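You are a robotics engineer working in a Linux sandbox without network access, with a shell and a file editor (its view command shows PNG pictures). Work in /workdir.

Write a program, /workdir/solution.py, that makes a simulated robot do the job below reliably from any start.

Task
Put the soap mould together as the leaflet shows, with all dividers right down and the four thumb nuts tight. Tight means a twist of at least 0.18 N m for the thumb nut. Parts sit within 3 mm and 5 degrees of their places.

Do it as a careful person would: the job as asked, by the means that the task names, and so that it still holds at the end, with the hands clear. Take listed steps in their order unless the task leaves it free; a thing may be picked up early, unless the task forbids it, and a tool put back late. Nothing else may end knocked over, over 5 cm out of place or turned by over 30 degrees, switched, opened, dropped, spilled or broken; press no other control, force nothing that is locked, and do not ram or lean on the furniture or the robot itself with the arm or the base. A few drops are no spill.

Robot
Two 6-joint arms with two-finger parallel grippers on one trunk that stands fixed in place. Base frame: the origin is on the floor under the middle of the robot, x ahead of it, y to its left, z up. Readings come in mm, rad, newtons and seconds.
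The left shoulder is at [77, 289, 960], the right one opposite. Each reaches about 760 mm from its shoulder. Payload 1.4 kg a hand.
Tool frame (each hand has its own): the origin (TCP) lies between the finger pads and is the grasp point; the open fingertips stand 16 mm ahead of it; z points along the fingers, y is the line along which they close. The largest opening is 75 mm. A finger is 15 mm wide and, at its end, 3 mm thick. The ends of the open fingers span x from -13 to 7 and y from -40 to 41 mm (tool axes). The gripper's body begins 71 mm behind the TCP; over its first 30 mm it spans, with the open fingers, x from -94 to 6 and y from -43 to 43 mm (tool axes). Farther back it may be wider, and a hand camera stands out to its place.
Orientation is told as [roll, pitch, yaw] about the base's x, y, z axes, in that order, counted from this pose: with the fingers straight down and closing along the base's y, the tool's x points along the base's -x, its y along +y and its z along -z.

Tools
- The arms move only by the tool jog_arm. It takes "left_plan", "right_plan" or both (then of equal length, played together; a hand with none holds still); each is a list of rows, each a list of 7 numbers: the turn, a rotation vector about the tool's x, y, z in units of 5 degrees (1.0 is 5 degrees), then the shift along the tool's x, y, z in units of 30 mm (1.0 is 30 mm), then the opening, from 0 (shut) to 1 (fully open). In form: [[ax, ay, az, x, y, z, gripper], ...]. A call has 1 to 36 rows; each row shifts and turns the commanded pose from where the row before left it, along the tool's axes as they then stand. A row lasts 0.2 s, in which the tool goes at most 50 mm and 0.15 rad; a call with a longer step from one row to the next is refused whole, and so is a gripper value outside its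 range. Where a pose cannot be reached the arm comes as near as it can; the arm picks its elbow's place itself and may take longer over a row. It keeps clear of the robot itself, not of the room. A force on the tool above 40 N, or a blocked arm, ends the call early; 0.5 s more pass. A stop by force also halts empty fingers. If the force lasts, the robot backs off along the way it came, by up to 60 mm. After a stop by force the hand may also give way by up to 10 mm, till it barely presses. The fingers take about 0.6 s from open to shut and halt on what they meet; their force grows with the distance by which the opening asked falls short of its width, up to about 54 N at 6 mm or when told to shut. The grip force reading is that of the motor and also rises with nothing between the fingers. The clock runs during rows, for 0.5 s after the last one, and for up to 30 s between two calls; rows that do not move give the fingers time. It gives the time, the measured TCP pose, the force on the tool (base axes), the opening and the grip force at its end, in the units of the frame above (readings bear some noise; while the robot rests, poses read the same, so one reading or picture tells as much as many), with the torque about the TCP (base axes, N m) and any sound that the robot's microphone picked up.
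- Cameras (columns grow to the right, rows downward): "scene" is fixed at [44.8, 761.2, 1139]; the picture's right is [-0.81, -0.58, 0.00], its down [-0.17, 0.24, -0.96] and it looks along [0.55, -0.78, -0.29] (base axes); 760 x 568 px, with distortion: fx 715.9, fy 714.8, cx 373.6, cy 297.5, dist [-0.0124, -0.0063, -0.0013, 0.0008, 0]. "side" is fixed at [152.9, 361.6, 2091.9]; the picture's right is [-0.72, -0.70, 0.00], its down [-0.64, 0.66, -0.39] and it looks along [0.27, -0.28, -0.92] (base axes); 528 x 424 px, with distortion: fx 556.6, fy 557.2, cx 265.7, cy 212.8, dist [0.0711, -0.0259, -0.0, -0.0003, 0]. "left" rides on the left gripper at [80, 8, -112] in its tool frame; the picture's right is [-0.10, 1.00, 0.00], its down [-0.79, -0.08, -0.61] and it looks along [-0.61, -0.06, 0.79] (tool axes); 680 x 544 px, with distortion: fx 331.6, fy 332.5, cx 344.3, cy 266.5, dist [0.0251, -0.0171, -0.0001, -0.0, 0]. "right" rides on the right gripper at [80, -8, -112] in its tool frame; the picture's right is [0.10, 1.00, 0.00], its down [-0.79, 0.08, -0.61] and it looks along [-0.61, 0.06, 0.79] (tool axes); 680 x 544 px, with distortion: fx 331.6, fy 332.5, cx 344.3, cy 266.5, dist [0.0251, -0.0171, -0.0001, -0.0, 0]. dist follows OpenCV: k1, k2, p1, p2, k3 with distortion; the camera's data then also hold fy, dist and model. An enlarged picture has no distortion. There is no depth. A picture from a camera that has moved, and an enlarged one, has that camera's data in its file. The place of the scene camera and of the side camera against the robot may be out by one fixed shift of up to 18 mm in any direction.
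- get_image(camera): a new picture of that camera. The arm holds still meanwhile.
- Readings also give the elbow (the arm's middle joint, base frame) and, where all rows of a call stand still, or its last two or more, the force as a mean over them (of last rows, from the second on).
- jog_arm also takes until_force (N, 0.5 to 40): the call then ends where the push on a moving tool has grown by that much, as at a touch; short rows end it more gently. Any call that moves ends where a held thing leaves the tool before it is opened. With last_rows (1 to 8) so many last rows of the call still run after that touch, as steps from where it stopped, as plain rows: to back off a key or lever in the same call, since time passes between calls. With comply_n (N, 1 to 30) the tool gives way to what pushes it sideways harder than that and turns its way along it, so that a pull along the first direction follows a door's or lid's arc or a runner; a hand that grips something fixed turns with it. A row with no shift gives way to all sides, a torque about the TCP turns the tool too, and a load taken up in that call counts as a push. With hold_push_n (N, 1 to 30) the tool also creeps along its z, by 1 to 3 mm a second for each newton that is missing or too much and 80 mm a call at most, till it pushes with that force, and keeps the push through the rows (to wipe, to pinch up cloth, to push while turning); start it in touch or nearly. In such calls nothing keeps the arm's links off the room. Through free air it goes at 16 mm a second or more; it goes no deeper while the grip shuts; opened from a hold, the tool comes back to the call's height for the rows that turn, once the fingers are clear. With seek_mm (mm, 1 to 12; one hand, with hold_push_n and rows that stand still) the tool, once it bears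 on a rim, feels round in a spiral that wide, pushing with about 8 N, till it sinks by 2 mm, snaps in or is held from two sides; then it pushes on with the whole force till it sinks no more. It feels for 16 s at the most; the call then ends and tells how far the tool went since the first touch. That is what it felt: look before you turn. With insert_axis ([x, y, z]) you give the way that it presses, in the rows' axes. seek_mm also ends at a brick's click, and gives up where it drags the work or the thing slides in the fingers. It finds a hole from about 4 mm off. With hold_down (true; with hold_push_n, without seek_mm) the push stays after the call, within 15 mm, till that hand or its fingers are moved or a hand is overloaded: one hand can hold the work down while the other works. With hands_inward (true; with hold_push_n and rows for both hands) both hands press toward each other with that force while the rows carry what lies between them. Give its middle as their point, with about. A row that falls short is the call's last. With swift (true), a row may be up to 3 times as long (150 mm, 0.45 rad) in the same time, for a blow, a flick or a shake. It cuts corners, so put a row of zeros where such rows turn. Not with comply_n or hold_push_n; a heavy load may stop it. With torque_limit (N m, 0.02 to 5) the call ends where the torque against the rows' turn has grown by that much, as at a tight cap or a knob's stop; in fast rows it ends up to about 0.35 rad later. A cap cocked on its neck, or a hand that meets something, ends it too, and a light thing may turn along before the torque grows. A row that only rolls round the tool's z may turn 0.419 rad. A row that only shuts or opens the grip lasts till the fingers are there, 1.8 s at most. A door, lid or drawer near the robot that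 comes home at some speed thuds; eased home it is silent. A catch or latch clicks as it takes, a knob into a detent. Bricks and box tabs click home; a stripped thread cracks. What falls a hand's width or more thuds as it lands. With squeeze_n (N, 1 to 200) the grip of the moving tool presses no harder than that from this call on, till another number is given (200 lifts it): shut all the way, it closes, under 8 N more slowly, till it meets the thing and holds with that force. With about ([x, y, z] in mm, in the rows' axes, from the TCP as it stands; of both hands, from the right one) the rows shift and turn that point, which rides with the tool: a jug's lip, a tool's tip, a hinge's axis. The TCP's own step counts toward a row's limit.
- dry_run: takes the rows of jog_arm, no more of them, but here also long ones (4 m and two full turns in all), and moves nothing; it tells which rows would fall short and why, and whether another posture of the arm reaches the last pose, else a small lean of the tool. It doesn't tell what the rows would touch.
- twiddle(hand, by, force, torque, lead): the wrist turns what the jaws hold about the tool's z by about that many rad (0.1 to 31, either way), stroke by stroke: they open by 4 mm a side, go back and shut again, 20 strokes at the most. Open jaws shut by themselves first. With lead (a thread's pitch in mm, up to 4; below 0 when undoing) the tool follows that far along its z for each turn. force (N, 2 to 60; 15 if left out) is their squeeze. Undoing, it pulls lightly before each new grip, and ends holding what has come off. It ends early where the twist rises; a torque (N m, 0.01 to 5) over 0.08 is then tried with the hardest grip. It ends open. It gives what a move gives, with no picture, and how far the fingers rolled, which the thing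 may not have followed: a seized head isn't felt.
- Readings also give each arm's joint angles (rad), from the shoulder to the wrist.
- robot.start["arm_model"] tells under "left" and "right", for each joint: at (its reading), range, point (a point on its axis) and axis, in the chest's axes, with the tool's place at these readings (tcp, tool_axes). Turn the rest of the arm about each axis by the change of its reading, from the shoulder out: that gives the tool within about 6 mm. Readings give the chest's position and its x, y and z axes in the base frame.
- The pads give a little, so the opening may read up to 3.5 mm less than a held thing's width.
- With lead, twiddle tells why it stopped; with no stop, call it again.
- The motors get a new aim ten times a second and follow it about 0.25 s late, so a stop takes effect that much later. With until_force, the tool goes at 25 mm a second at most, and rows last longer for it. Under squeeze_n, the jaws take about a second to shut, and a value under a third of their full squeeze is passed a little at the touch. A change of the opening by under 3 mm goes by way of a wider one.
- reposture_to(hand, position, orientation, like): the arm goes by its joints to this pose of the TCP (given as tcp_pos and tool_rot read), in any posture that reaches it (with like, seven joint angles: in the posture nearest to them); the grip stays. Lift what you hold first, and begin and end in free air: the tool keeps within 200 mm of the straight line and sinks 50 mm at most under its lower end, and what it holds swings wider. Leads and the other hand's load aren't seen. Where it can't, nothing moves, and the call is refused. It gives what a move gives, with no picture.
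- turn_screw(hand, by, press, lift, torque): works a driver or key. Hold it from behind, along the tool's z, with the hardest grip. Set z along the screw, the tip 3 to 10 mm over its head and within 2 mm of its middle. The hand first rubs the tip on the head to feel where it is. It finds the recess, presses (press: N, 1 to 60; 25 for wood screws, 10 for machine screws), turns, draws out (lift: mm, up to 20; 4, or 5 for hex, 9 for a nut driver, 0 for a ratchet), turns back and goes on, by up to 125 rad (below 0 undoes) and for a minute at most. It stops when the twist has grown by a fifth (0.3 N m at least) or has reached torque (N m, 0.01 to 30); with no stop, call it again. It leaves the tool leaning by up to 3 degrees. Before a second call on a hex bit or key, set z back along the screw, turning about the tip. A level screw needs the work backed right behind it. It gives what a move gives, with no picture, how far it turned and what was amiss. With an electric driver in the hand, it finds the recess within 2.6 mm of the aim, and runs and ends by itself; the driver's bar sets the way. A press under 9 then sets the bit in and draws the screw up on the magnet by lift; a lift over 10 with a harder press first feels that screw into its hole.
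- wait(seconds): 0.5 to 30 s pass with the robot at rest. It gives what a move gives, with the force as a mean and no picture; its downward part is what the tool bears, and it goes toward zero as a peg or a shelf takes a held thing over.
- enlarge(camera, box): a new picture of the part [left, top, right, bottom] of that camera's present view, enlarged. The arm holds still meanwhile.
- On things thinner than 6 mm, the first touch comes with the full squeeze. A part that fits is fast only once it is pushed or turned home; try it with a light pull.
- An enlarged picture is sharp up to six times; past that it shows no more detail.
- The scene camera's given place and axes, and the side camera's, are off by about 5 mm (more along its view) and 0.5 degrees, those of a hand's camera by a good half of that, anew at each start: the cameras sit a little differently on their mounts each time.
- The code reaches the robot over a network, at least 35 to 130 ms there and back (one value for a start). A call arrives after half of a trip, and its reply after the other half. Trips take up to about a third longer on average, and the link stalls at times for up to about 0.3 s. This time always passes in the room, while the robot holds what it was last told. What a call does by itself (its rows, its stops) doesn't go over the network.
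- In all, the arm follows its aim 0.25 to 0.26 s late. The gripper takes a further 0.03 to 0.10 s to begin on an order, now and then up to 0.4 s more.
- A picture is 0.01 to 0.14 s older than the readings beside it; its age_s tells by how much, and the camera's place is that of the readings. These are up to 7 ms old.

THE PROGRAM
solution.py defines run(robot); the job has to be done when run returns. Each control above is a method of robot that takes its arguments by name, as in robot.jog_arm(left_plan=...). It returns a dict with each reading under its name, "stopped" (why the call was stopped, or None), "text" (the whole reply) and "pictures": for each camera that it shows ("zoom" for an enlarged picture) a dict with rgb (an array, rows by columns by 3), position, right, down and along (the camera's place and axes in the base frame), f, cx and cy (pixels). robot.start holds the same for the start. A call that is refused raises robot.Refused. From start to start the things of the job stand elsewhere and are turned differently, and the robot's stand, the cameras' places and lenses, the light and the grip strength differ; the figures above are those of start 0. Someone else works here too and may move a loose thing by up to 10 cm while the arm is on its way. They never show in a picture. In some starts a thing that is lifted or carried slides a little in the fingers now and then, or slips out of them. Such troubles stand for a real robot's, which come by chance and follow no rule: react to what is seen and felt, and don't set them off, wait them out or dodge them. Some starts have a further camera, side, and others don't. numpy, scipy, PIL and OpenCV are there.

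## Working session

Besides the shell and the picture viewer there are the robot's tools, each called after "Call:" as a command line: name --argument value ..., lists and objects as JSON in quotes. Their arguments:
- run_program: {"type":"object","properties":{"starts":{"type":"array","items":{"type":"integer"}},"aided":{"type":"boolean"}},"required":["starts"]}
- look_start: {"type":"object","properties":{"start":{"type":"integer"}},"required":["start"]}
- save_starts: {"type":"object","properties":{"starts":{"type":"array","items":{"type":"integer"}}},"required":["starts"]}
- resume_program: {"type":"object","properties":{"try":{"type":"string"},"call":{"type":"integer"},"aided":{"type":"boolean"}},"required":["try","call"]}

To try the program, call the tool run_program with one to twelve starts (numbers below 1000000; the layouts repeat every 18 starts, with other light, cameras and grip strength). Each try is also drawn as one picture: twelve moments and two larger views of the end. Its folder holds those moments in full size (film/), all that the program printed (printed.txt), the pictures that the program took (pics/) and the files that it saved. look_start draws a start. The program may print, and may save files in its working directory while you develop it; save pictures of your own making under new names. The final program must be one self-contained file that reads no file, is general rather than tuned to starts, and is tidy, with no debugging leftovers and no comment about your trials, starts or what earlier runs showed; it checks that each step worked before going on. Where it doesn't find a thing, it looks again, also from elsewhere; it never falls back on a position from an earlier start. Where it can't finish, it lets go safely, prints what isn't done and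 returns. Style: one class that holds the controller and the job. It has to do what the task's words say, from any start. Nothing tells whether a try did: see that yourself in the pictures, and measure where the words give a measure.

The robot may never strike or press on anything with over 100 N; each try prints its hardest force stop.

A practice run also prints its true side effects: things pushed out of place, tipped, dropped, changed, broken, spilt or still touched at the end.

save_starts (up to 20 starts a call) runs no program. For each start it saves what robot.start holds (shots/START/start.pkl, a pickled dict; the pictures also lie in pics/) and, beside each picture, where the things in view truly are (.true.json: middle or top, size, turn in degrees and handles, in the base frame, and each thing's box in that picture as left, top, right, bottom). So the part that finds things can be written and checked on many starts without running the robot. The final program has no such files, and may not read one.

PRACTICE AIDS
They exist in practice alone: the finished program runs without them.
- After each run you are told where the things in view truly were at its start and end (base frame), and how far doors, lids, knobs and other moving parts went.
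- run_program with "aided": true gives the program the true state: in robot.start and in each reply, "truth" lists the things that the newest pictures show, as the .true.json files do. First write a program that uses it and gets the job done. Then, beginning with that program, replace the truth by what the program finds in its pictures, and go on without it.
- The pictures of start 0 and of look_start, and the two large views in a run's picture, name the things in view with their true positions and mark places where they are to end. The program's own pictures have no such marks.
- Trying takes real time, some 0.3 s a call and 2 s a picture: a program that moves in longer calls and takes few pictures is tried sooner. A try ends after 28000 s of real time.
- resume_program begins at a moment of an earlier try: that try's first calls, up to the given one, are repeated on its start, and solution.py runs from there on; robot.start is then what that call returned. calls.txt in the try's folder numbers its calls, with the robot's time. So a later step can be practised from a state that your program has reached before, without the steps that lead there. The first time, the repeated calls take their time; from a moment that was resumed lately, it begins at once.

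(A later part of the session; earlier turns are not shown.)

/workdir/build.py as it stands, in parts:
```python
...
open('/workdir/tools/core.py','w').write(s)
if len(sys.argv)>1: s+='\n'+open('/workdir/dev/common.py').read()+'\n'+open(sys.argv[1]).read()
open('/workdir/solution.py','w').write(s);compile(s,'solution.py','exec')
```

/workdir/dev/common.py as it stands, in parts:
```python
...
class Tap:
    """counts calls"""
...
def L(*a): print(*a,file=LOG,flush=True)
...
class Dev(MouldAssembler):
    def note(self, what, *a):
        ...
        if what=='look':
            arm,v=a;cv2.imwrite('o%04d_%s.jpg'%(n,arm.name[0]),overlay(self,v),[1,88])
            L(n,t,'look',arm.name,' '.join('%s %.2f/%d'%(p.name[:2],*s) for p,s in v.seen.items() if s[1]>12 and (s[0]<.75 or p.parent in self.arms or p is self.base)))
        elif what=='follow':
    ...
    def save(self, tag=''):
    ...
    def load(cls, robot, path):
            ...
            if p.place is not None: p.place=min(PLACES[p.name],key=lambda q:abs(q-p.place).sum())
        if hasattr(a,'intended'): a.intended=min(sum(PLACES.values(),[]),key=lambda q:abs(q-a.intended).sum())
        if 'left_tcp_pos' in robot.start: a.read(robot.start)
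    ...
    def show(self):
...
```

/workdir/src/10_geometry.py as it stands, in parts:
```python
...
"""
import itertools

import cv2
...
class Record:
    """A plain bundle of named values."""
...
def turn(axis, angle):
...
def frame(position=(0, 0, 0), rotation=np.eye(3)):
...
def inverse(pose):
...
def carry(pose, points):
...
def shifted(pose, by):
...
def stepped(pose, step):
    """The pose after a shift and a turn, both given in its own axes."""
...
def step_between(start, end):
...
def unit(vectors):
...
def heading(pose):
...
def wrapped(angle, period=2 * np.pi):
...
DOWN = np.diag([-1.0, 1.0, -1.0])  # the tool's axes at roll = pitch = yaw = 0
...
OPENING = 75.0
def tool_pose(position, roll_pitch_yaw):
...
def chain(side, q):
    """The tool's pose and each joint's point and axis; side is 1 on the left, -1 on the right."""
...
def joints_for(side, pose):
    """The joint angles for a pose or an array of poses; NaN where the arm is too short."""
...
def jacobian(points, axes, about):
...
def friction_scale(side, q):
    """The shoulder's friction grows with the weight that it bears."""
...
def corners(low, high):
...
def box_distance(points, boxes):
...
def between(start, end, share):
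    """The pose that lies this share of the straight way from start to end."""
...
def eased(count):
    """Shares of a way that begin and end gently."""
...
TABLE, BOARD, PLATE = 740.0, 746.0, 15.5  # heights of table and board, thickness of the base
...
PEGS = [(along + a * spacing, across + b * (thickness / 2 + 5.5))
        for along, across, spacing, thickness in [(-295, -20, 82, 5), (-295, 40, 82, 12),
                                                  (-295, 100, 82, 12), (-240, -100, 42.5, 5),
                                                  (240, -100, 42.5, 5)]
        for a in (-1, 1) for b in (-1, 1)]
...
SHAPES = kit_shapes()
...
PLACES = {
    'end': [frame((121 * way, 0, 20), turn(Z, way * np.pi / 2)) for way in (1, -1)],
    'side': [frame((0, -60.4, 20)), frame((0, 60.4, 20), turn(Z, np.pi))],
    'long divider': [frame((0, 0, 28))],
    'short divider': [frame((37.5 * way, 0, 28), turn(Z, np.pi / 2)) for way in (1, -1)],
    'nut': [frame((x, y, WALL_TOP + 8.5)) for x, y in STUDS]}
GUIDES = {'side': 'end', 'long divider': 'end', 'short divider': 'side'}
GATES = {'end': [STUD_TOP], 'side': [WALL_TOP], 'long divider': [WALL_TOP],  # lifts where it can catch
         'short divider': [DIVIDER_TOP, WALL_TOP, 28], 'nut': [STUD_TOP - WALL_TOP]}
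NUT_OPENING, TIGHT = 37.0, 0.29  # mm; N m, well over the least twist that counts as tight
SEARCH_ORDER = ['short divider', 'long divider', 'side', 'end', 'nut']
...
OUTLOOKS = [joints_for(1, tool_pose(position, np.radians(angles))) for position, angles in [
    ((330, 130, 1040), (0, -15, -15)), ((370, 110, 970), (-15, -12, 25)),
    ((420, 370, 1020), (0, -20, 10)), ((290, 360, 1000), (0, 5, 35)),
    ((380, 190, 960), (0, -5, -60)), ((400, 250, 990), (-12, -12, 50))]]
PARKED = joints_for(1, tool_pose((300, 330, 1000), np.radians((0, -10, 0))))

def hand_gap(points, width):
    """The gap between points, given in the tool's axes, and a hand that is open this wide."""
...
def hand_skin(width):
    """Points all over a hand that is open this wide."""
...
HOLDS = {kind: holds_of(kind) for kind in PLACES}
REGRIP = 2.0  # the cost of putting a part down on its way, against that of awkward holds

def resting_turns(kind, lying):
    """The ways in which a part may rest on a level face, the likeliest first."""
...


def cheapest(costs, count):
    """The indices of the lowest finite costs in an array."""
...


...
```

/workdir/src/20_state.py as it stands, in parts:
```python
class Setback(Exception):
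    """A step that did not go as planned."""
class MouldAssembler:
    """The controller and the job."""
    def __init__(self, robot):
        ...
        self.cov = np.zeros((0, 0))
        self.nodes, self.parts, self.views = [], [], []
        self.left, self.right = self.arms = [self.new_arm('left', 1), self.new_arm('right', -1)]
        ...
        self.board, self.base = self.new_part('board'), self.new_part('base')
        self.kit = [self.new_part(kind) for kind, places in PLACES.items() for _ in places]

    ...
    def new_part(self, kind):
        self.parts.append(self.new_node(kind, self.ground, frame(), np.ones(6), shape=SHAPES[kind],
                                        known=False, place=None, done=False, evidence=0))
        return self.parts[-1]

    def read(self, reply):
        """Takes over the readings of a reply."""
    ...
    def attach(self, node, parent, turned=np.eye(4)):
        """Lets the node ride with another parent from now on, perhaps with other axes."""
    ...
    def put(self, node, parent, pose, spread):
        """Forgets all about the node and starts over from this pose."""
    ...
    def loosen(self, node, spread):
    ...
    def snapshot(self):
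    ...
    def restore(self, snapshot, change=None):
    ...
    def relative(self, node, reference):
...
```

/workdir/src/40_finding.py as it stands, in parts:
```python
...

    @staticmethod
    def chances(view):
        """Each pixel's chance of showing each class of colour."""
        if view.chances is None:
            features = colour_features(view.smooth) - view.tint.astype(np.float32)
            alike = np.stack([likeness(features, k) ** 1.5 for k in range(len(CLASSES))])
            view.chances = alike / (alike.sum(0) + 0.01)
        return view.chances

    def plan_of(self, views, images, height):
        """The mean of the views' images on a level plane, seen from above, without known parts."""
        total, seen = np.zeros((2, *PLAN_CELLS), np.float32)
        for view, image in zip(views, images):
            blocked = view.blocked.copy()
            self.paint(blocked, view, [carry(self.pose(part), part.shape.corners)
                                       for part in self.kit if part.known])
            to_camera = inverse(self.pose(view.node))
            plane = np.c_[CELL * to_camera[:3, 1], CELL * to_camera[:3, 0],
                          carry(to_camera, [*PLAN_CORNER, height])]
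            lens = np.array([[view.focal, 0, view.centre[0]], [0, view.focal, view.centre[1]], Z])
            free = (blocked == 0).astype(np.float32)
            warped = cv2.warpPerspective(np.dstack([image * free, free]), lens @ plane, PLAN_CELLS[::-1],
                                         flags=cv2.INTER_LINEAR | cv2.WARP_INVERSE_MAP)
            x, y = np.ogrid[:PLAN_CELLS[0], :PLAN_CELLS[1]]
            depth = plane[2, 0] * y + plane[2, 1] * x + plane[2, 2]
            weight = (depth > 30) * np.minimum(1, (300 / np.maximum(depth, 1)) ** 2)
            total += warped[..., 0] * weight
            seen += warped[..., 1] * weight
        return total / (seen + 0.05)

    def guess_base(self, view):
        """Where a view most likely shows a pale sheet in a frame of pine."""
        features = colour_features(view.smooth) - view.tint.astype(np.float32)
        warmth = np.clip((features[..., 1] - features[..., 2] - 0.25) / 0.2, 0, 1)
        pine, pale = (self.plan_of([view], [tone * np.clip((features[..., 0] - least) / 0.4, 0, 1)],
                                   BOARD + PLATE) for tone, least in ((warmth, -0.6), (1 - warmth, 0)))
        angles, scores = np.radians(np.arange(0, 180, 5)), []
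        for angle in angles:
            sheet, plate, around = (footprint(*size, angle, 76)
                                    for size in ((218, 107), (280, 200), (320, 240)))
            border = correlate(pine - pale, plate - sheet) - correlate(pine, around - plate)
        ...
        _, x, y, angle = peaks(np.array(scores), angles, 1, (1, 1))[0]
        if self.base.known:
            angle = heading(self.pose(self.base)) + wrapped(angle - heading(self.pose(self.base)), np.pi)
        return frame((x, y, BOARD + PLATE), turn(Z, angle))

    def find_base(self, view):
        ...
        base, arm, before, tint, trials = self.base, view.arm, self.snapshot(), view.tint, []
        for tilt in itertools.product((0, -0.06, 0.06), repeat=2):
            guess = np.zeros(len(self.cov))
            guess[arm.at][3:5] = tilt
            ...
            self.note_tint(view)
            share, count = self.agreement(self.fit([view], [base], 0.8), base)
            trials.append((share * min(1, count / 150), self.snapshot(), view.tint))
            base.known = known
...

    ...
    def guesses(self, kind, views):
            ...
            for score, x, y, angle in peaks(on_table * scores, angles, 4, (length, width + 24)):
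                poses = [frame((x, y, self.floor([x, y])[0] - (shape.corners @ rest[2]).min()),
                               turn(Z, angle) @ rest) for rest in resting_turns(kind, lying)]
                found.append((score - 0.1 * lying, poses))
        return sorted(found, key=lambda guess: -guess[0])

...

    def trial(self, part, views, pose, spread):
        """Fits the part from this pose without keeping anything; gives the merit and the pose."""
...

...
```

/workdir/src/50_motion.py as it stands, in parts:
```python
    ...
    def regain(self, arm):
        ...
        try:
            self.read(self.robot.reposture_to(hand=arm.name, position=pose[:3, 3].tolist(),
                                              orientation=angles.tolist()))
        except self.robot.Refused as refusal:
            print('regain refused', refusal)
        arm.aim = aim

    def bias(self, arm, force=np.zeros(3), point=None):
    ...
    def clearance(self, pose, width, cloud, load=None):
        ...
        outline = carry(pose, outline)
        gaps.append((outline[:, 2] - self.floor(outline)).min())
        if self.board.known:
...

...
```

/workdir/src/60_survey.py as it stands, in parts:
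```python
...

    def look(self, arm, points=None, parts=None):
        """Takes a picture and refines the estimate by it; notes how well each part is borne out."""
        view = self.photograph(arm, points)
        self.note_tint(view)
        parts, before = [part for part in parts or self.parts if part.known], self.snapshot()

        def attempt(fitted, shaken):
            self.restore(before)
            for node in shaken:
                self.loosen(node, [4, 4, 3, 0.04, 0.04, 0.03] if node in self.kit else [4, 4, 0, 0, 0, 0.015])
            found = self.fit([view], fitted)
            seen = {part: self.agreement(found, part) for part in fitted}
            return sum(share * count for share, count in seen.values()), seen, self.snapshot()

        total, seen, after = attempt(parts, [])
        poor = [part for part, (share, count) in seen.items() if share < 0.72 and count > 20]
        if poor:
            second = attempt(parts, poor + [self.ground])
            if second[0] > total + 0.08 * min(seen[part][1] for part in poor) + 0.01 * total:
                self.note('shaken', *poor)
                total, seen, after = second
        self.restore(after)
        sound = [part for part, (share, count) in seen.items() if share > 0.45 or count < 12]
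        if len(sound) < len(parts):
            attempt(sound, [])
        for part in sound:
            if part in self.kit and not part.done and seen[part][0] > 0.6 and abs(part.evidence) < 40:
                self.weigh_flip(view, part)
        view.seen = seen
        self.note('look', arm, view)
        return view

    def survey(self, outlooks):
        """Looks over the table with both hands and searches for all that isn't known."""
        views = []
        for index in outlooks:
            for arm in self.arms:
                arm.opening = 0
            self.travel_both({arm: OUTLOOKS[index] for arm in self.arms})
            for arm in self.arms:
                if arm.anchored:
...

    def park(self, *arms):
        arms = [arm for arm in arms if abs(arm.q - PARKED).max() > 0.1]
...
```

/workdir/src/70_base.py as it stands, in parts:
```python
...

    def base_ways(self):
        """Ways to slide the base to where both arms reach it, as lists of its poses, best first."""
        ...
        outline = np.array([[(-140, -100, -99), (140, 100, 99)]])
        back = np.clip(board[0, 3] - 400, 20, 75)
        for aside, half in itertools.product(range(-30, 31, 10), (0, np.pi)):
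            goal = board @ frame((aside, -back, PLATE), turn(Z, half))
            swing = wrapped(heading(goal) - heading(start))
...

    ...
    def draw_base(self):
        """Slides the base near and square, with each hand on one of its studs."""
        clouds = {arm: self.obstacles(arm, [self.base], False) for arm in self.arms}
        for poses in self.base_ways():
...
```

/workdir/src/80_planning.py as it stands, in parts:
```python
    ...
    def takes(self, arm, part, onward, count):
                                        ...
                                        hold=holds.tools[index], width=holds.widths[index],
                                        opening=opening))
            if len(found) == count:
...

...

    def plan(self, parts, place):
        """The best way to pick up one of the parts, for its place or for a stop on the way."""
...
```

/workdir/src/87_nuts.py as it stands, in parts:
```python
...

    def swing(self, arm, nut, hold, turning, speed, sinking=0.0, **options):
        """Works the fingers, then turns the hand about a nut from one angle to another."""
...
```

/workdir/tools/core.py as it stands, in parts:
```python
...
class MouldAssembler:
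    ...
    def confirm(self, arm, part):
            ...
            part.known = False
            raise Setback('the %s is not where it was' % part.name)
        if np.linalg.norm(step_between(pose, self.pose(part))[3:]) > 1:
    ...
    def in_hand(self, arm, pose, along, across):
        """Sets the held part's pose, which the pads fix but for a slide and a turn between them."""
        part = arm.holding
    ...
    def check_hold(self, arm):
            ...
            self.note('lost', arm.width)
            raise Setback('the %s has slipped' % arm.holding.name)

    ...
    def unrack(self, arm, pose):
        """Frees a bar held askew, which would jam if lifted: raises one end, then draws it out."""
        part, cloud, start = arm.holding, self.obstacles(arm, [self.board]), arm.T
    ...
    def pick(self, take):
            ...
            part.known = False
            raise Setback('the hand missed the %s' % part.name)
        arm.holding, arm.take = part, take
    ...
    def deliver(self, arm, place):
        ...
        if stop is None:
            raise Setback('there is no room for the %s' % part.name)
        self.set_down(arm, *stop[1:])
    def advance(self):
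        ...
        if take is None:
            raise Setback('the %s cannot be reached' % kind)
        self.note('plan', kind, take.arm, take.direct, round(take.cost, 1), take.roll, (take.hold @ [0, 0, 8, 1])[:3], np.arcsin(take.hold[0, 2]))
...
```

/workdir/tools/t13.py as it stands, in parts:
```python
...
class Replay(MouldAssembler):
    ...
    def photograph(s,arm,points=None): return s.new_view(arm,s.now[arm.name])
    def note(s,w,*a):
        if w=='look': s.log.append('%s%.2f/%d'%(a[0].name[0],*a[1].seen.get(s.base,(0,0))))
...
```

View /workdir/v/a.jpg

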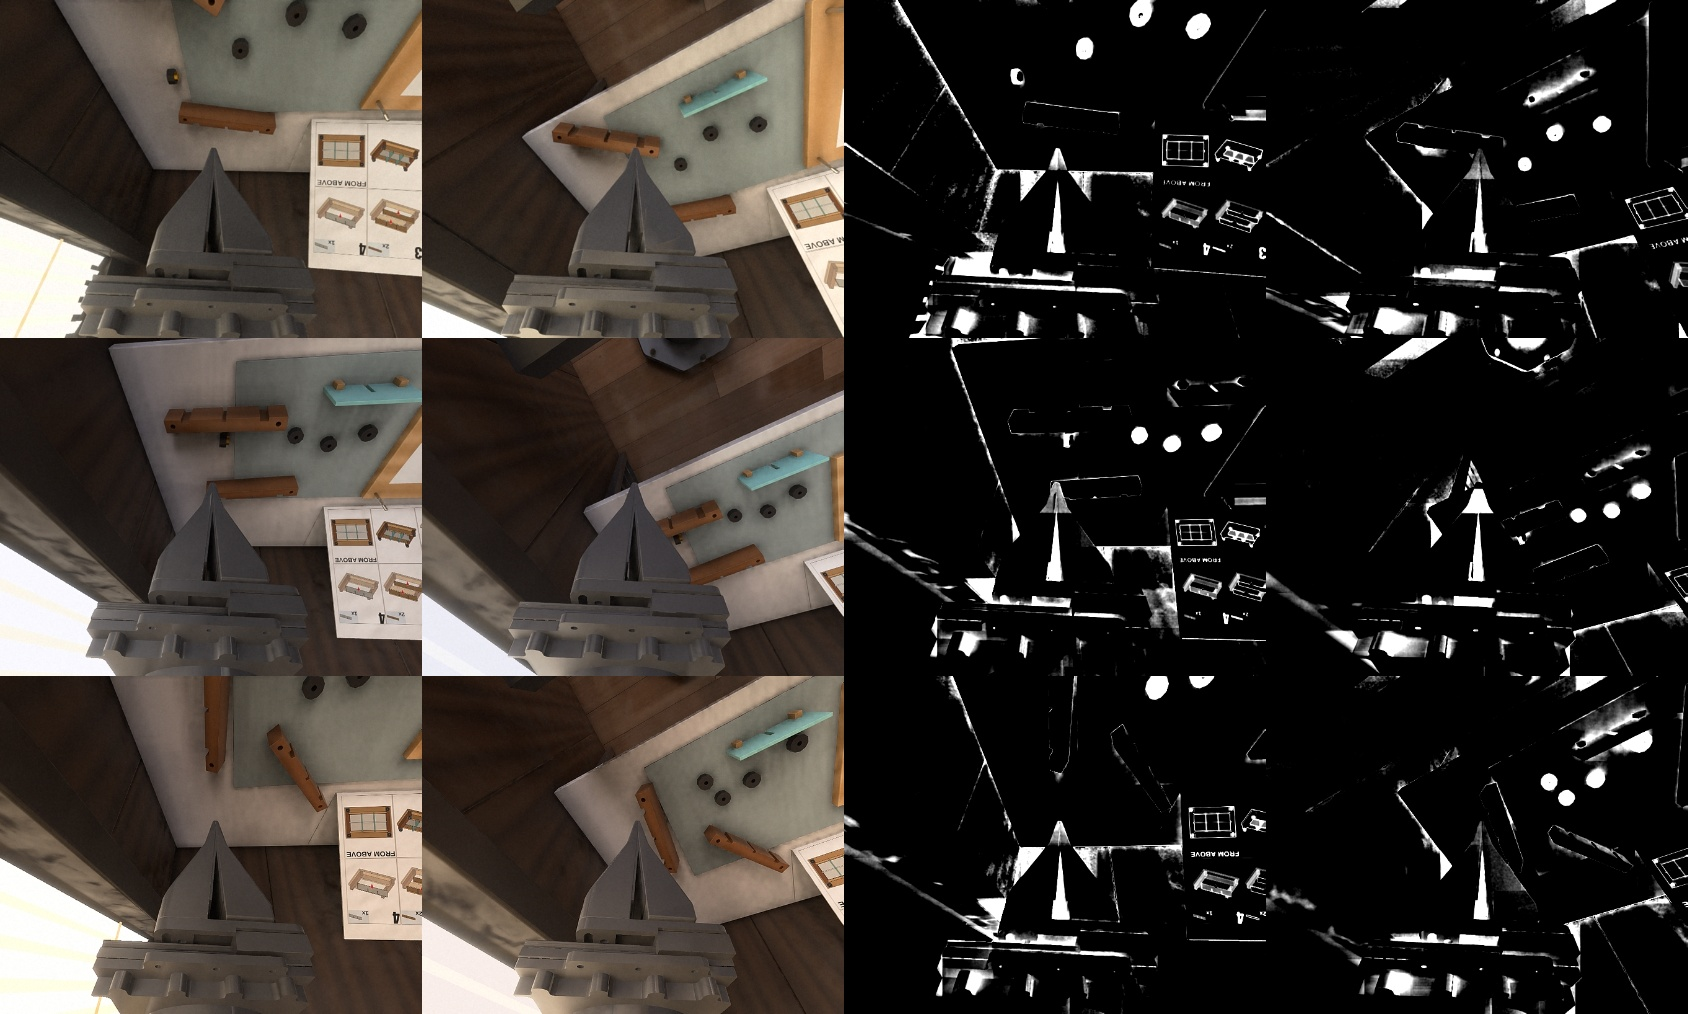

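```bash
cd /workdir && python3 - <<'EOF'
def sub(p,a,b,n=1):
    s=open(p).read()
    assert s.count(a)>=1,(p,a)
    open(p,'w').write(s.replace(a,b) if n==0 else s.replace(a,b,n))
def cut(p,a,b=None,new=''):
    s=open(p).read();i=s.index(a);j=s.index(b,i) if b else len(s)
    open(p,'w').write(s[:i]+new+s[j:])
g='src/10_geometry.py'
sub(g,'''def cheapest(costs, count):''','''def resting(kind, x, y, floor, angle=0.0, lying=0):
    """The poses in which a part may rest on a level face, the likeliest first."""
    if kind == 'nut':
        turns = [np.eye(3), turn(X, np.pi)]
        turns += [turn(Z, k * np.pi / 4) @ turn(X, tilt) for tilt in (0.76, np.pi / 2) for k in range(8)]
    else:
        turns = [turn(Z, angle) @ turn(X, (lying + half) * np.pi / 2) for half in (0, 2)]
    return [frame((x, y, floor - (SHAPES[kind].corners @ each[2]).min()), each) for each in turns]


def cheapest(costs, count):''')
cut(g,'def resting_turns','def resting(')
sub(g,"PARKED = ",'''MEETINGS = np.array([tool_pose(position, np.radians(angles)) for position in itertools.product(
    (330, 400), (-70, 0, 70), (930,)) for angles in itertools.product(
    range(-80, 81, 20), range(-80, 81, 20), range(-100, 101, 25))])  # where a hand offers a part
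PARKED = ''')
f='src/40_finding.py'
cut(f,"                poses = [frame((x, y, self.floor","        return sorted(found",'''                found.append((score - 0.1 * lying, resting(kind, x, y, self.floor([x, y])[0], angle, lying)))
''')
cut(f,"    def trial(",None,'''    def restart(self, part, pose):
        """Lets a part's estimate begin anew from a rough pose."""
        spread = [3, 3, 3, 0.15, 0.15, 0.001] if part.name == 'nut' else [5, 3, 3, 0.12, 0.03, 0.025]
        self.put(part, self.ground, pose, spread)

    def trial(self, part, views, pose):
        """Fits the part from this pose without keeping anything; gives the merit and the pose."""
        before, parent = self.snapshot(), part.parent
        self.restart(part, pose)
        solids = self.solids(part)
        shown = [(self.edges_in(view, part, solids), view) for view in views]
        shown = [(len(edges.spots) * np.ptp(edges.spots, axis=0).max(), view)
                 for edges, view in shown if edges is not None]
        found = self.fit([view for _, view in sorted(shown, key=lambda pair: -pair[0])[:3]], [part])
        result = Record(merit=self.merit(found, part), pose=self.pose(self.ground) @ part.T)
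        result.on_ground, part.parent = part.T, parent
        self.restore(before)
        return result

    def find_part(self, part, views, thorough):
        """Searches the views for a part whose place isn't known."""
        trials = []
        for score, poses in self.guesses(part.name, views)[:4]:
            if score > 0.12 and all(trial.merit < 0.72 for trial in trials):
                trials += [self.trial(part, views, pose) for pose in poses[:2]]
                if thorough and all(trial.merit < 0.75 for trial in trials):
                    trials += [self.trial(part, views, pose) for pose in poses[2:]]
                self.note('trials', part, score, poses[0][:2, 3], np.array([trial.merit for trial in trials[-len(poses):]]))
        best = max(trials, key=lambda trial: trial.merit, default=None)
        if best and best.merit > 0.48:
            self.restart(part, self.pose(self.ground) @ best.on_ground)
            part.known, part.evidence = True, 0
            part.doubted = part.name == 'nut' and best.merit < 0.75 and not thorough
            self.note('found', part, round(best.merit, 2))
            for view in views:
                self.fit([view], [part])
                self.weigh_flip(view, part)
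''')
sub(f,'''        result = Record(merit=self.merit(found, part), pose=self.pose(self.ground) @ part.T)
        result.on_ground, part.parent = part.T, parent
        self.restore(before)
        return result''','''        merit, fitted, part.parent = self.merit(found, part), part.T, parent
        self.restore(before)
        return Record(merit=merit, pose=self.pose(self.ground) @ fitted)''')
sub(f,"self.restart(part, self.pose(self.ground) @ best.on_ground)","self.restart(part, best.pose)")
sub(f,'''        for tilt in itertools.product((0, -0.06, 0.06), repeat=2):
''','''        mould = [base] + [part for part in self.kit if part.parent is base]
        for tilt in itertools.product((0,) if arm.anchored else (0, -0.06, 0.06), repeat=2):
''')
sub(f,"self.agreement(self.fit([view], [base], 0.8), base)","self.agreement(self.fit([view], mould, 0.8), base)")
sub(f,"min(1, count / 150)","min(1, count / (150 if len(mould) == 1 else 60))")
sub(f,'''        if self.base.known:
            angle = heading(self.pose(self.base)) + wrapped(angle - heading(self.pose(self.base)), np.pi)
''','''        angle = heading(self.pose(self.base)) + wrapped(angle - heading(self.pose(self.base)), np.pi)
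''')
sub(f,'''                                       for part in self.kit if part.known])''','''                                       for part in self.kit
                                       if part.known and (self.base.known or part.parent is not self.base)])''')
sub('src/20_state.py',"known=False, place=None, done=False, evidence=0))","known=False, doubted=False, place=None, done=False, evidence=0))")
sub('src/20_state.py',"        self.kit = [","        self.intended, self.searches = None, 0\n        self.kit = [")
sub('src/20_state.py',"self.nodes, self.parts, self.views = [], [], []","self.nodes, self.parts = [], []")

v='src/60_survey.py'
cut(v,"    def look(","    def park(",'''    def look(self, arm, points=None, parts=None):
        """Takes a picture and refines the estimate by it; notes how well each part is borne out."""
        view = self.photograph(arm, points)
        self.note_tint(view)
        parts, before = [part for part in parts or self.parts if part.known], self.snapshot()

        def attempt(fitted, shaken=(), slid=None, slide=None):
            self.restore(before)
            for node in shaken:
                self.loosen(node, [4, 4, 3, 0.04, 0.04, 0.03] if node in self.kit else [4, 4, 0, 0, 0, 0.015])
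            if slid:
                slid.T = stepped(slid.T, slide)
                self.loosen(slid, [1.5, 0, 1.5, 0, 0.03, 0])
            found = self.fit([view], fitted)
            seen = {part: self.agreement(found, part) for part in fitted}
            return Record(total=sum(share * count for share, count in seen.values()), seen=seen,
                          state=self.snapshot(), how=(shaken, slid, slide))

        def better(old, new, doubtful):
            margin = 0.06 * min(old.seen[part][1] for part in doubtful) + 0.01 * old.total
            return new if new.total > old.total + margin else old

        best = attempt(parts)
        poor = [part for part, (share, count) in best.seen.items() if share < 0.72 and count > 20]
        if poor:
            best = better(best, attempt(parts, poor + [self.ground]), poor)
        for held in [part for part in parts if part.parent is self.other(arm)]:
            if best.seen[held][0] < 0.86:
                slides = [np.r_[x, 0, z, 0, tilt, 0] for x, z, tilt in SLIDES]
                best = better(best, max((attempt(parts, (), held, slide) for slide in slides),
                                        key=lambda each: each.total), [held])
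        self.restore(best.state)
        view.seen = best.seen
        sound = [part for part, (share, count) in view.seen.items() if share > 0.45 or count < 12]
        if len(sound) < len(parts):
            attempt(sound, *best.how)
        for part, (share, count) in view.seen.items():
            part.doubted = share < 0.35 and count > 40 or part.doubted and (share < 0.8 or count < 20)
            if part in self.kit and part.parent is self.ground and share > 0.6 and abs(part.evidence) < 40:
                self.weigh_flip(view, part)
        self.note('look', arm, view, best.how)
        return view

    def survey(self, outlooks, thorough=False):
        """Looks over the table with both hands and searches for all that isn't known."""
        views = []
        for index in outlooks:
            for arm in self.arms:
                arm.opening = 0
            self.travel_both({arm: OUTLOOKS[index] for arm in self.arms})
            for arm in self.arms:
                if arm.anchored and self.base.known:
                    views.append(self.keep(self.look(arm)))
                else:
                    view = self.photograph(arm)
                    arm.anchored |= self.find_base(view)
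                    views += [self.keep(view)] if arm.anchored else []
            if len(views) > 3 and self.base.known and not self.board.known:
                self.find_board(views)
                for view in views:
                    self.note_tint(view)
        for part in sorted(self.kit, key=lambda part: SEARCH_ORDER.index(part.name)):
            if not part.known and self.board.known:
                self.find_part(part, views, thorough)
        self.drop_views()
        return views

''')
sub(g,"NUT_OPENING, TIGHT","SLIDES = [(5, 0, 0), (-5, 0, 0), (0, 5, 0), (0, -5, 0), (0, 0, 0.1), (0, 0, -0.1)]  # in the fingers\nNUT_OPENING, TIGHT")

m='src/50_motion.py'
sub(m,'''        try:
            self.read(self.robot.reposture_to(hand=arm.name, position=pose[:3, 3].tolist(),
                                              orientation=angles.tolist()))
        except self.robot.Refused as refusal:
            print('regain refused', refusal)
''','''        self.read(self.robot.reposture_to(hand=arm.name, position=pose[:3, 3].tolist(),
                                          orientation=angles.tolist()))
''')
sub(m,"gaps.append((outline[:, 2] - self.floor(outline)).min())","gaps.append((outline[:, 2] - self.floor(outline)).min() + 1.5)")

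p='src/80_planning.py'
cut(p,"    def plan(",None,'''    def meeting(self, take, endings):
        """The best way to pass the part to the other hand, as (cost, pose, its take), or None."""
        holds, giver, taker = HOLDS[take.part.name], take.arm, self.other(take.arm)
        later = np.where(holds.tools[:, 2, 2] < -0.6, REGRIP + 1 + holds.costs, np.inf)
        onward, poses, options = np.minimum(endings[taker], later), MEETINGS @ inverse(take.hold), []
        offers = self.strain(giver, MEETINGS, MEETINGS @ frame(-45 * Z)) + 1 + MEETINGS[:, 2, 2]
        poses, offers = poses[offers < np.inf], offers[offers < np.inf]
        fingers = carry(take.hold, hand_skin(take.width + 6))
        for index in cheapest(onward, 300):
            tool, width = holds.tools[index], holds.widths[index]
            if all(hand_gap(carry(inverse(tool @ frame(-back * Z)), fingers), width + 16) > room
                   for back, room in ((0, 4), (25, 8), (50, 8))):
                costs = offers + self.strain(taker, poses @ tool, poses @ tool @ frame(-50 * Z))
                for spot in cheapest(costs, 8):
                    if self.arms_apart({giver: poses[spot] @ take.hold, taker: poses[spot] @ tool}):
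                        options.append((costs[spot] + onward[index], poses[spot], Record(
                            arm=taker, part=take.part, hold=tool, width=width, opening=width + 16,
                            direct=endings[taker][index] <= later[index], origin=None)))
                        break
            if len(options) == 6:
                break
        return min(options, key=lambda option: option[0], default=None)

    def arms_apart(self, tools):
        """Whether the arms keep to their sides, and clear of all below, with the hands at these poses."""
        links = [chain(arm.side, joints_for(arm.side, tool))[1][2:5] for arm, tool in tools.items()]
        gap = np.linalg.norm(links[0][:, None] - links[1], axis=2).min()
        sides = sum(arm.side * points[2, 1] for arm, points in zip(tools, links))
        return gap > 170 and sides > 100 and min(points[:, 2].min() for points in links) > BOARD + 140

    def plan(self, parts, place):
        """The best way to pick up one of the parts: for its place, a stop on the way or a handover."""
        endings, holds = self.endings(parts[0], place), HOLDS[parts[0].name]
        options = [take for part in parts for arm in self.arms
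                   for take in self.takes(arm, part, endings[arm], 1)]
        for take in options:
            take.direct = True
        for part in parts:
            if min([take.cost for take in options], default=np.inf) > REGRIP:
                spots = self.spots(part)
                for take in [take for arm in self.arms
                             for take in self.takes(arm, part, REGRIP + holds.costs / 2, 5)]:
                    stop = self.stopover(take, spots, endings)
                    take.cost += stop[0] if stop else np.inf
                    options.append(take)
        if all(take.cost == np.inf for take in options):
            for take in [take for part in parts for arm in self.arms
                         for take in self.takes(arm, part, REGRIP + holds.costs / 3, 10)]:
                meeting = self.meeting(take, endings)
                take.cost += meeting[0] if meeting else np.inf
                options.append(take)
        best = min(options, key=lambda take: take.cost, default=None)
        return best if best and best.cost < np.inf else None
''')
sub(p,'''                                        opening=opening))''','''                                        opening=opening, direct=False, origin=self.pose(part)))''')
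EOF
cat > src/85_handling.py <<'EOF'

    # ------------------------------------------------------------------------ picking up and putting down

    def confirm(self, arm, part):
        """Looks whether a part still lies as it did; if not, it is searched for in the same picture."""
        pose, nut = self.pose(part), part.name == 'nut'
        self.loosen(part, [2, 2, 1, 0.05, 0.05, 0] if nut else [0.7, 0.7, 0.2, 0.01, 0.003, 0.01])
        view = self.look(arm, pose[:3, 3] + corners((-45, -45, 0), (45, 45, 0)) if nut else None)
        share, count = self.reconsider(part, view) if nut else view.seen[part]
        if share < 0.55 or count < 10:
            part.known = False
            self.find_part(part, [self.look(arm)], True)
            raise Setback('the %s is not where it was' % part.name)
        part.doubted = False
        if self.pose(part)[:3, 2] @ pose[:3, 2] < 0.9:
            raise Setback('the %s lies otherwise than it seemed to' % part.name)

    def reconsider(self, nut, view):
        """Tries every way in which a nut may rest on a close view; gives how well the best agrees."""
        pose = self.pose(nut)
        floor = self.floor(pose[:3, 3])[0]
        trials = [self.trial(nut, [view], each) for each in [pose, *resting('nut', *pose[:2, 3], floor)]]
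        self.note('reconsider', np.array([trial.merit for trial in trials]), np.array([np.degrees(np.arccos(trial.pose[2, 2])) for trial in trials]).astype(int))
        best = max(trials, key=lambda trial: trial.merit)
        if best.merit < trials[0].merit + 0.03 or best.pose[:3, 2] @ trials[0].pose[:3, 2] > 0.97:
            best = trials[0]
        self.restart(nut, best.pose)
        if best.pose[2, 2] > 0.99 and abs(best.pose[2, 3] - floor - 8.5) < 4:
            level = frame([*best.pose[:2, 3], floor + 8.5], turn(Z, heading(best.pose)))
            self.impose(nut, None, level, [9, 9, 0.4, 0.01, 0.01, 1])
        nut.evidence = 99
        return self.agreement(self.fit([view], [nut]), nut)

    def in_hand(self, arm, pose, slide, swivel):
        """Sets the held part's pose, which the pads fix but for a slide and a turn between them."""
        part, closing = arm.holding, np.eye(3)[abs(pose[1, :3]).argmax()]
        spread = np.r_[np.where(closing, 0.5, slide), np.where(closing, swivel, 0.02)]
        if part.name == 'nut':
            spread = np.r_[[min(slide, 2)] * 3, swivel, swivel, 0.001]
        self.put(part, arm, arm.T @ pose, spread)

    def check_hold(self, arm):
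        if abs(arm.width - arm.take.width) > (3 if arm.take.width < 8 else 4.5):
            raise Setback('the %s has slipped' % arm.holding.name)

    def racked(self, part):
        pegs = carry(inverse(self.pose(part)) @ self.pose(self.board), [(x, y, 10) for x, y in PEGS])
        return self.pose(part)[2, 2] ** 2 > 0.9 and box_distance(pegs, part.shape.bounds[None]) < 9

    def unrack(self, arm, pose):
        """Frees a bar held askew, which would jam if lifted: raises one end, then draws it out."""
        part, cloud, start = arm.holding, self.obstacles(arm, [self.board]), arm.T
        length, _, height = part.shape.size
        ways = []
        for along in (pose[:3, 0], -pose[:3, 0]):
            heel = frame(pose[:3, 3] - length / 2 * along - height / 2 * Z)
            tilted = heel @ frame(rotation=turn(np.cross(along, Z), 0.19)) @ inverse(heel) @ start
            drawn = shifted(tilted, 62 * along)
            gap = self.clearance(drawn, arm.width, cloud, (part.shape, inverse(start) @ shifted(pose, 8 * Z)))
            ways.append((self.strain(arm, tilted, drawn, shifted(drawn, 30 * Z)) - min(gap, 5), tilted, drawn))
        _, tilted, drawn = min(ways, key=lambda way: way[0])
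        self.line(arm, tilted, 6)
        self.line(arm, drawn, 8)

    def grasp(self, take, goal, squeeze=200, askew=0.0):
        """Goes in from a hover, shuts the fingers and tells whether they met the part."""
        arm = take.arm
        self.line(arm, goal, 8, learn=0.6)
        self.grip(arm, 0, squeeze)
        self.note('gripped', arm.width, step_between(goal, arm.T))
        if not max(-4.5, 2 - take.width) < arm.width - take.width < 3 + 30 * askew:
            self.withdraw(arm, take.opening)
            return False
        arm.holding, arm.take = take.part, take
        self.in_hand(arm, inverse(take.hold), 2.5, 0.05)
        return True

    def pick(self, take):
        arm, part = take.arm, take.part
        self.park(self.other(arm))
        arm.opening = take.opening
        self.travel(arm, self.pose(part) @ take.on_part @ frame(-45 * Z))
        self.confirm(arm, part)
        pose, jammed = self.pose(part), take.roll and self.racked(part)
        if not self.grasp(take, pose @ take.on_part, 5 if jammed else 200, abs(take.roll)):
            part.known = False
            raise Setback('the hand missed the %s' % part.name)
        rise, part.place, part.done = 36 if part.place is None else 66, None, False
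        if jammed:
            self.unrack(arm, pose)
        self.rise(arm, rise)
        if jammed:
            self.grip(arm, 0, 200)
        self.loosen(self.ground, [1, 1, 0, 0, 0, 0.002])
        self.check_hold(arm)

    def rise(self, arm, height):
        """Lifts the hand, drawing it in as far as the arm's reach asks for."""
        inward = unit((arm.links[0] - arm.T[:3, 3]) * [1, 1, 0])
        goals = [shifted(arm.T, height * (Z + share * inward)) for share in (0, 0.3, 0.7, 1.5)]
        self.line(arm, next((goal for goal in goals if self.strain(arm, goal) < np.inf), goals[0]), 12)

    def withdraw(self, arm, opening):
        arm.holding = None
        self.grip(arm, min(opening, OPENING))
        self.line(arm, arm.T @ frame(-45 * Z), 14)

    def set_down(self, arm, spot, opening):
        part = arm.holding
        self.travel(arm, shifted(spot, 28 * Z) @ inverse(part.T))
        self.check_hold(arm)
        self.line(arm, shifted(spot, -2 * Z) @ inverse(part.T), 7)
        pose = frame([*self.pose(part)[:2, 3], spot[2, 3]], spot[:3, :3])
        self.put(part, self.ground, pose, [4, 2, 0.5, 0.01, 0.01, 0.03])
        self.withdraw(arm, opening)
        self.confirm(arm, part)

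    def hand_over(self, giver, pose, take):
        """Offers the held part at a pose in the air, where the other hand takes it."""
        part, taker = giver.holding, take.arm
        self.travel(giver, pose @ inverse(part.T))
        taker.opening = take.opening
        self.travel(taker, self.pose(part) @ take.hold @ frame(-50 * Z))
        self.check_hold(giver)
        self.in_hand(giver, part.T, 4, 0.07)
        share, count = self.look(taker, parts=[part]).seen[part]
        self.look(giver, parts=[part])
        self.save('offer')
        if share < 0.45 or count < 8 or not self.grasp(take, self.pose(part) @ take.hold):
            raise Setback('the %s could not be handed over' % part.name)
        self.withdraw(giver, giver.width + 12)
        self.park(giver)
        self.check_hold(taker)
EOF
cat > src/86_fitting.py <<'EOF'

    # ------------------------------------------------------------------------ fitting a part

    def watch(self, arm, point):
        """Posts a free hand so that its camera sees a point past the working hand."""
        cloud = self.obstacles(arm)
        cloud = np.vstack([cloud, cloud[cloud[:, 2] > BOARD + 80] - 45 * Z])
        for away, lean, azimuth in itertools.product((150, 190, 240, 300), (0.6, 0.8, 1.0), (0.8, 1.05, 1.3)):
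            pose = frame(point, turn(Z, -arm.side * azimuth) @ turn(Y, -lean) @ DOWN) @ frame(-away * Z)
            if self.strain(arm, pose) < 1 and self.clearance(pose, 0, cloud) > 20:
                arm.opening = 0
                self.travel(arm, pose)
                return [arm]
        return []

    def feet(self, part, pose):
        """The two ends of a part's lower edge."""
        length, _, height = part.shape.size
        return carry(pose, [(way * (length / 2 - 3), 0, -height / 2) for way in (1, -1)])

    def target(self, part):
        """Where a part has to go, given where the parts that guide it truly stand on the base."""
        guides = [other for other in self.kit if other.done and other.name == GUIDES.get(part.name)]
        feet = self.feet(part, part.place)
        for guide in guides:
            near = np.linalg.norm(feet - guide.place[:3, 3], axis=1).argmin()
            feet[near] = carry(guide.T @ inverse(guide.place), feet[near])
        along = feet[0] - feet[1]
        return self.pose(self.base) @ frame([*feet.mean(0)[:2], part.place[2, 3]],
                                            turn(Z, np.arctan2(along[1], along[0])))

    def offsets(self, part):
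        """How far each foot is from its place: along the part, across it and upward."""
        target = self.target(part)
        return (self.feet(part, self.pose(part)) - self.feet(part, target)) @ target[:3, :3]

    def lower(self, arm, lift, speed, **options):
        """Takes the held part to a height over its place, getting right above it early on."""
        part = arm.holding
        goal = shifted(self.target(part), lift * Z) @ inverse(part.T)
        drop = arm.T[2, 3] - goal[2, 3]
        poses = [shifted(between(arm.T, shifted(goal, drop * Z), min(1, 3 * share)), -share * drop * Z)
                 for share in eased(1.5 * abs(drop) / speed + 1)]
        self.follow({arm: [self.joints(arm, pose) for pose in poses]}, **options)
        self.note('lowered', lift, self.offsets(part).round(1).tolist())

    def mould(self):
        """The base and all that is on it, after allowing for a shift by a touch."""
        parts = [part for part in self.kit if part.known and part.parent is self.base]
        self.loosen(self.base, [0.3, 0.3, 0, 0, 0, 0.002])
        for part in parts:
            self.loosen(part, np.multiply([0.1, 0.1, 0.02, 0.001, 0, 0.0005], part.name != 'nut'))
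        return [self.base, *parts]

    def inspect(self, arm, eyes, slide=0.6, swivel=0.02):
        """Looks at the held part and the mould with the given hands; gives the part's offsets."""
        part = arm.holding
        self.check_hold(arm)
        self.in_hand(arm, part.T, slide, swivel)
        parts, seen = [part, *self.mould()], []
        for eye in eyes:
            reach = part.shape.corners * (5 if part.name == 'nut' else 1.25)
            bounds = np.vstack([carry(pose, reach) for pose in (self.pose(part), self.target(part))])
            seen.append(self.look(eye, bounds if eye is not arm or part.name == 'nut' else None, parts).seen)
            self.note('seen', eye, self.offsets(part).round(1).tolist(), step_between(inverse(arm.take.hold), part.T))
        self.check_mould(seen)
        if max(each[part][0] for each in seen) < 0.5:
            arm.take.direct = False
            raise Setback('the %s has turned in the fingers' % part.name)
        return self.offsets(part)

    def check_mould(self, seen):
        marks = np.array([mark for each in seen for part, mark in each.items()
                          if self.base in (part, part.parent)])
        if marks[:, 0] @ marks[:, 1] < 0.4 * marks[:, 1].sum():
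            self.base.known = False
            raise Setback('the base is not where it was')

    def shove(self, arm, point, move):
        """Slides a caught part sideways by about this much while pressing it lightly down."""
        start, begin, way = arm.T, arm.q, unit(move)
        lever = carry(inverse(start), point)
        pose, points, axes = chain(arm.side, begin)
        columns = jacobian(points, axes, carry(pose, lever))[:3]
        forth = np.where([0, 1, 1, 0, 0, 0], (0.4 * way - Z) @ columns, way @ columns) > 0
        lag = np.where([1, 0, 0, 0, 0, 1], arm.lag.mean(0), np.where(forth, *arm.lag))
        for push in np.arange(0.3, 3.5, 0.3):
            self.send({arm: [begin + lag * friction_scale(arm.side, begin)
                             + self.bias(arm, push * way - 1.5 * Z, carry(pose, lever))]})
            moved = carry(arm.T, lever) - carry(start, lever)
            self.note('shove', round(push, 1), (moved @ way).round(1), moved.round(1))
            if moved[2] < -2 or moved @ way > np.linalg.norm(move):
                break

    def engage(self, arm, place, goal):
        """Lowers the held part past each edge on which it may catch; gives the hands that watch."""
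        part, gates, other = arm.holding, GATES[arm.holding.name], self.other(arm)
        turned = inverse(goal) @ self.pose(self.base) @ place
        self.attach(part, arm, turned)
        part.place, arm.take.hold = place, inverse(turned) @ arm.take.hold
        self.travel(arm, shifted(self.target(part), (gates[0] + 32) * Z) @ inverse(part.T))
        focus = self.target(part)[:3, 3] + (gates[0] + 10) * Z
        watchers = self.watch(other, focus) if part.name != 'nut' else []
        self.inspect(arm, watchers + [arm], 4, 0.07)
        self.lower(arm, gates[0] + 13, 4, learn=0.9)
        self.inspect(arm, watchers + [arm], 0.3, 0.004)
        for gate in gates:
            self.lower(arm, gate - 6, 3)
            offsets = self.inspect(arm, watchers or [arm])
            for attempt in itertools.count():
                if offsets[:, 2].max() < gate - 2:
                    break
                if attempt == 4:
                    self.lower(arm, gates[0] + 13, 6)
                    raise Setback('the %s does not go in' % part.name)
                self.save('caught')
                watchers = watchers or self.watch(other, focus)
                offsets = self.inspect(arm, [arm] + watchers * (part.name == 'nut'), 0.2, 0.004)
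                caught = offsets[:, 2] > min(gate - 2, offsets[:, 2].max() - 1)
                move = -self.target(part)[:3, :2] @ offsets[caught, :2].mean(0)
                self.shove(arm, self.feet(part, self.pose(part))[caught].mean(0), move)
                offsets = self.inspect(arm, watchers or [arm])
        return watchers

    def seat(self, arm, watchers):
        """Presses the held bar right down, lets go of it and checks how it sits."""
        part = arm.holding
        outward = self.pose(self.base)[:3, :3] @ (unit(part.place[:3, 3] * [1, 1, 0]) + X * (part.name != 'end'))
        for depth in (5, 12):
            self.lower(arm, -depth, 7, force=1.2 * outward * (part.name != 'short divider'))
            if self.inspect(arm, watchers or [arm])[:, 2].max() < 1.5:
                break
        self.attach(part, self.base)
        self.withdraw(arm, arm.take.width + 14)
        self.loosen(part, [0.5, 0.5, 0.5, 0.01, 0.005, 0.005])
        share = self.look(arm).seen[part][0]
        self.note('released', self.offsets(part).round(1).tolist(), step_between(part.place, part.T))
        part.done = share > 0.5 and self.sits(part)
        if not part.done:
            raise Setback('the %s does not sit right' % part.name)

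    def sits(self, part):
        step = step_between(part.place, part.T)
        return abs(self.offsets(part)).max() < 2.5 and np.linalg.norm(step[3:]) < 0.1
EOF
python3 - <<'EOF'
p='/workdir/src/87_nuts.py'
s=open(p).read()
s=s[:s.index("    def swing(")]
s+='''    @staticmethod
    def lift_of(nut):
        return nut.T[2, 3] - nut.place[2, 3]

    def swing(self, arm, nut, hold, start, end, speed, sinking=0.0, **options):
        """Works the fingers, then turns the hand about a nut from one angle to another."""
        seat = self.pose(self.base) @ nut.place @ frame(self.lift_of(nut) * Z)
        count = abs(end - start) / speed
        shares = np.interp(np.linspace(0, count + 2, int(count) + 4)[1:], [0, 1.5, count + 0.5, count + 2],
                           [0, 0.5, max(count - 0.5, 0.5), max(count, 1)]) / max(count, 1)
        poses = [seat @ frame(-share * sinking * Z, turn(Z, start + share * (end - start))) @ hold
                 for share in shares]
        self.follow({arm: [self.joints(arm, pose) for pose in poses]}, pause=True, **options)

    def look_at_nut(self, arm, nut):
        """Measures how high a nut is on its stud."""
        seat = self.pose(self.base) @ nut.place
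        self.put(nut, self.base, shifted(seat, self.lift_of(nut) * Z), [0.3, 0.3, 2, 0.02, 0.02, 0.001])
        self.loosen(self.base, [1.5, 1.5, 0, 0, 0, 0.008])
        seen = self.look(arm, carry(seat, corners((-60, -60, -40), (60, 60, 45))), self.mould()).seen
        self.note('nut', self.lift_of(nut), seen[nut], self.pose(self.base)[:2, 3], heading(self.pose(self.base)))
        if seen[nut][0] < 0.4 or self.lift_of(nut) > 7.5:
            nut.known, nut.place = False, None
            raise Setback('the nut is not on its stud')

    def torque(self, arm):
        """The clockwise torque that the resting hand reads, friction included."""
        self.send({arm: [arm.aim] * 3})
        return self.reply[arm.name + '_wrist_torque'][2]

    def tighten(self, arm, nut, hold, angle):
        """Turns a seated nut on with a firm grip; tells whether it came to resist enough."""
        self.swing(arm, nut, hold, angle + 0.3, angle, 0.1)
        friction, twist = self.torque(arm), 0
        arm.opening = 0
        self.send({arm: [arm.aim]}, squeeze_n=200)
        for step in range(16):
            pose, points, axes = chain(arm.side, arm.aim)
            about = carry(pose, self.relative(nut, arm)[:3, 3])
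            rates = np.linalg.solve(jacobian(points, axes, about), np.r_[0, 0, 0, -Z])
            arm_aim = arm.aim + np.clip((TIGHT - twist) / 7, 0.008, 0.04) * rates
            self.send({arm: [arm_aim] * 4})
            twist = self.reply[arm.name + '_wrist_torque'][2] - friction
            self.note('tighten', round(friction, 2), round(twist, 2), arm.width, round(heading(self.relative(arm, self.base) @ inverse(hold)), 3), (1000 * (arm.aim - arm.q)).round())
            if twist > TIGHT - 0.01 or step > 3 and twist < 0.06:
                break
        self.grip(arm, 0)
        self.grip(arm, NUT_OPENING)
        return twist > TIGHT - (0.01 if step < 15 else 0.06)

    def screw(self, arm, nut):
        """Runs a nut down its stud with a grip so light that it slips at the seat, then tightens it."""
        holds, seat = HOLDS['nut'], self.pose(self.base) @ nut.place
        endings = self.endings(nut, nut.place)[arm]
        if endings.min() == np.inf:
            raise Setback('the stud is out of reach')
        hold = holds.tools[endings.argmin()]
        angles, spanned = self.stroke_angles(arm, seat, hold[None])
        first, last = angles[spanned][[0, -1]]
        middle, sinking = np.clip(angles[0, 21], last + 0.6, first - 0.3), (first - last) / (2 * np.pi)
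        angle = middle + wrapped(heading(inverse(seat) @ arm.T @ inverse(hold)) - middle)
        squeeze = 8
        for _ in range(8):
            before = self.lift_of(nut)
            for _ in range(int(np.clip(before / sinking + 1.4, 1, 6))):
                arm.opening = NUT_OPENING
                self.swing(arm, nut, hold, angle, first, 0.38, swift=True)
                arm.opening, angle, sunk = 0, last, np.clip(self.lift_of(nut), 0, sinking)
                self.swing(arm, nut, hold, first, last, 0.36, sunk, swift=True, squeeze_n=squeeze,
                           force=-1.5 * (before > 5) * Z)
                self.note('stroke', arm.width, self.reply[arm.name + '_wrist_torque'][2], (self.relative(arm, self.base) @ inverse(hold))[:3, 3] - nut.T[:3, 3])
                nut.T = shifted(nut.T, -sunk * Z)
            arm.opening, angle = NUT_OPENING, middle + 0.3
            self.swing(arm, nut, hold, last, angle, 0.3, swift=True)
            self.regain(arm)
            self.look_at_nut(arm, nut)
            stalled = self.lift_of(nut) > before - 0.25
            if self.lift_of(nut) < (2.5 if stalled else 0.4):
                nut.done = self.tighten(arm, nut, hold, middle)
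                angle = middle + wrapped(heading(inverse(seat) @ arm.T @ inverse(hold)) - middle)
                if nut.done:
                    break
            squeeze = 14 if stalled else 8
        self.withdraw(arm, NUT_OPENING)
        if not nut.done:
            raise Setback('a nut does not get tight')

    def return_to_nut(self, nut):
        """Brings a hand down around a nut that is on its stud already; gives that hand."""
        endings = self.endings(nut, nut.place)
        arm = min(self.arms, key=lambda arm: endings[arm].min())
        hold = HOLDS['nut'].tools[endings[arm].argmin()]
        turned = inverse(self.pose(self.base)) @ self.screwing_costs(arm, nut.place, hold[None])[1][0]
        self.park(self.other(arm))
        arm.opening = NUT_OPENING + 6
        self.travel(arm, shifted(self.pose(self.base) @ turned, 40 * Z) @ hold)
        self.look_at_nut(arm, nut)
        self.line(arm, shifted(self.pose(self.base) @ turned, self.lift_of(nut) * Z) @ hold, 8)
        return arm
'''
open(p,'w').write(s)
EOF
cat > src/90_job.py <<'EOF'

    # ------------------------------------------------------------------------ the job

    def install(self, arm, place, goal):
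        part = arm.holding
        watchers = self.engage(arm, place, goal)
        if part.name != 'nut':
            return self.seat(arm, watchers)
        self.park(self.other(arm))
        self.attach(part, self.base)
        arm.holding = None
        self.grip(arm, NUT_OPENING)
        self.save('onstud')
        self.screw(arm, part)

    def deliver(self, arm, place):
        """Brings the held part to its place, or to where it can be taken with a better hold."""
        part, take = arm.holding, arm.take
        take.hold = inverse(part.T)
        cost, goal = self.placing_costs(arm, part, place, take.hold[None])
        if take.direct and cost[0] < np.inf:
            return self.install(arm, place, goal[0])
        self.park(self.other(arm))
        part.place, endings = None, self.endings(part, place)
        stop = self.stopover(take, self.spots(part), endings)
        if stop:
            return self.set_down(arm, *stop[1:])
        meeting = self.meeting(take, endings)
        if meeting:
            return self.hand_over(arm, *meeting[1:])
        self.put_back(arm)

    def put_back(self, arm):
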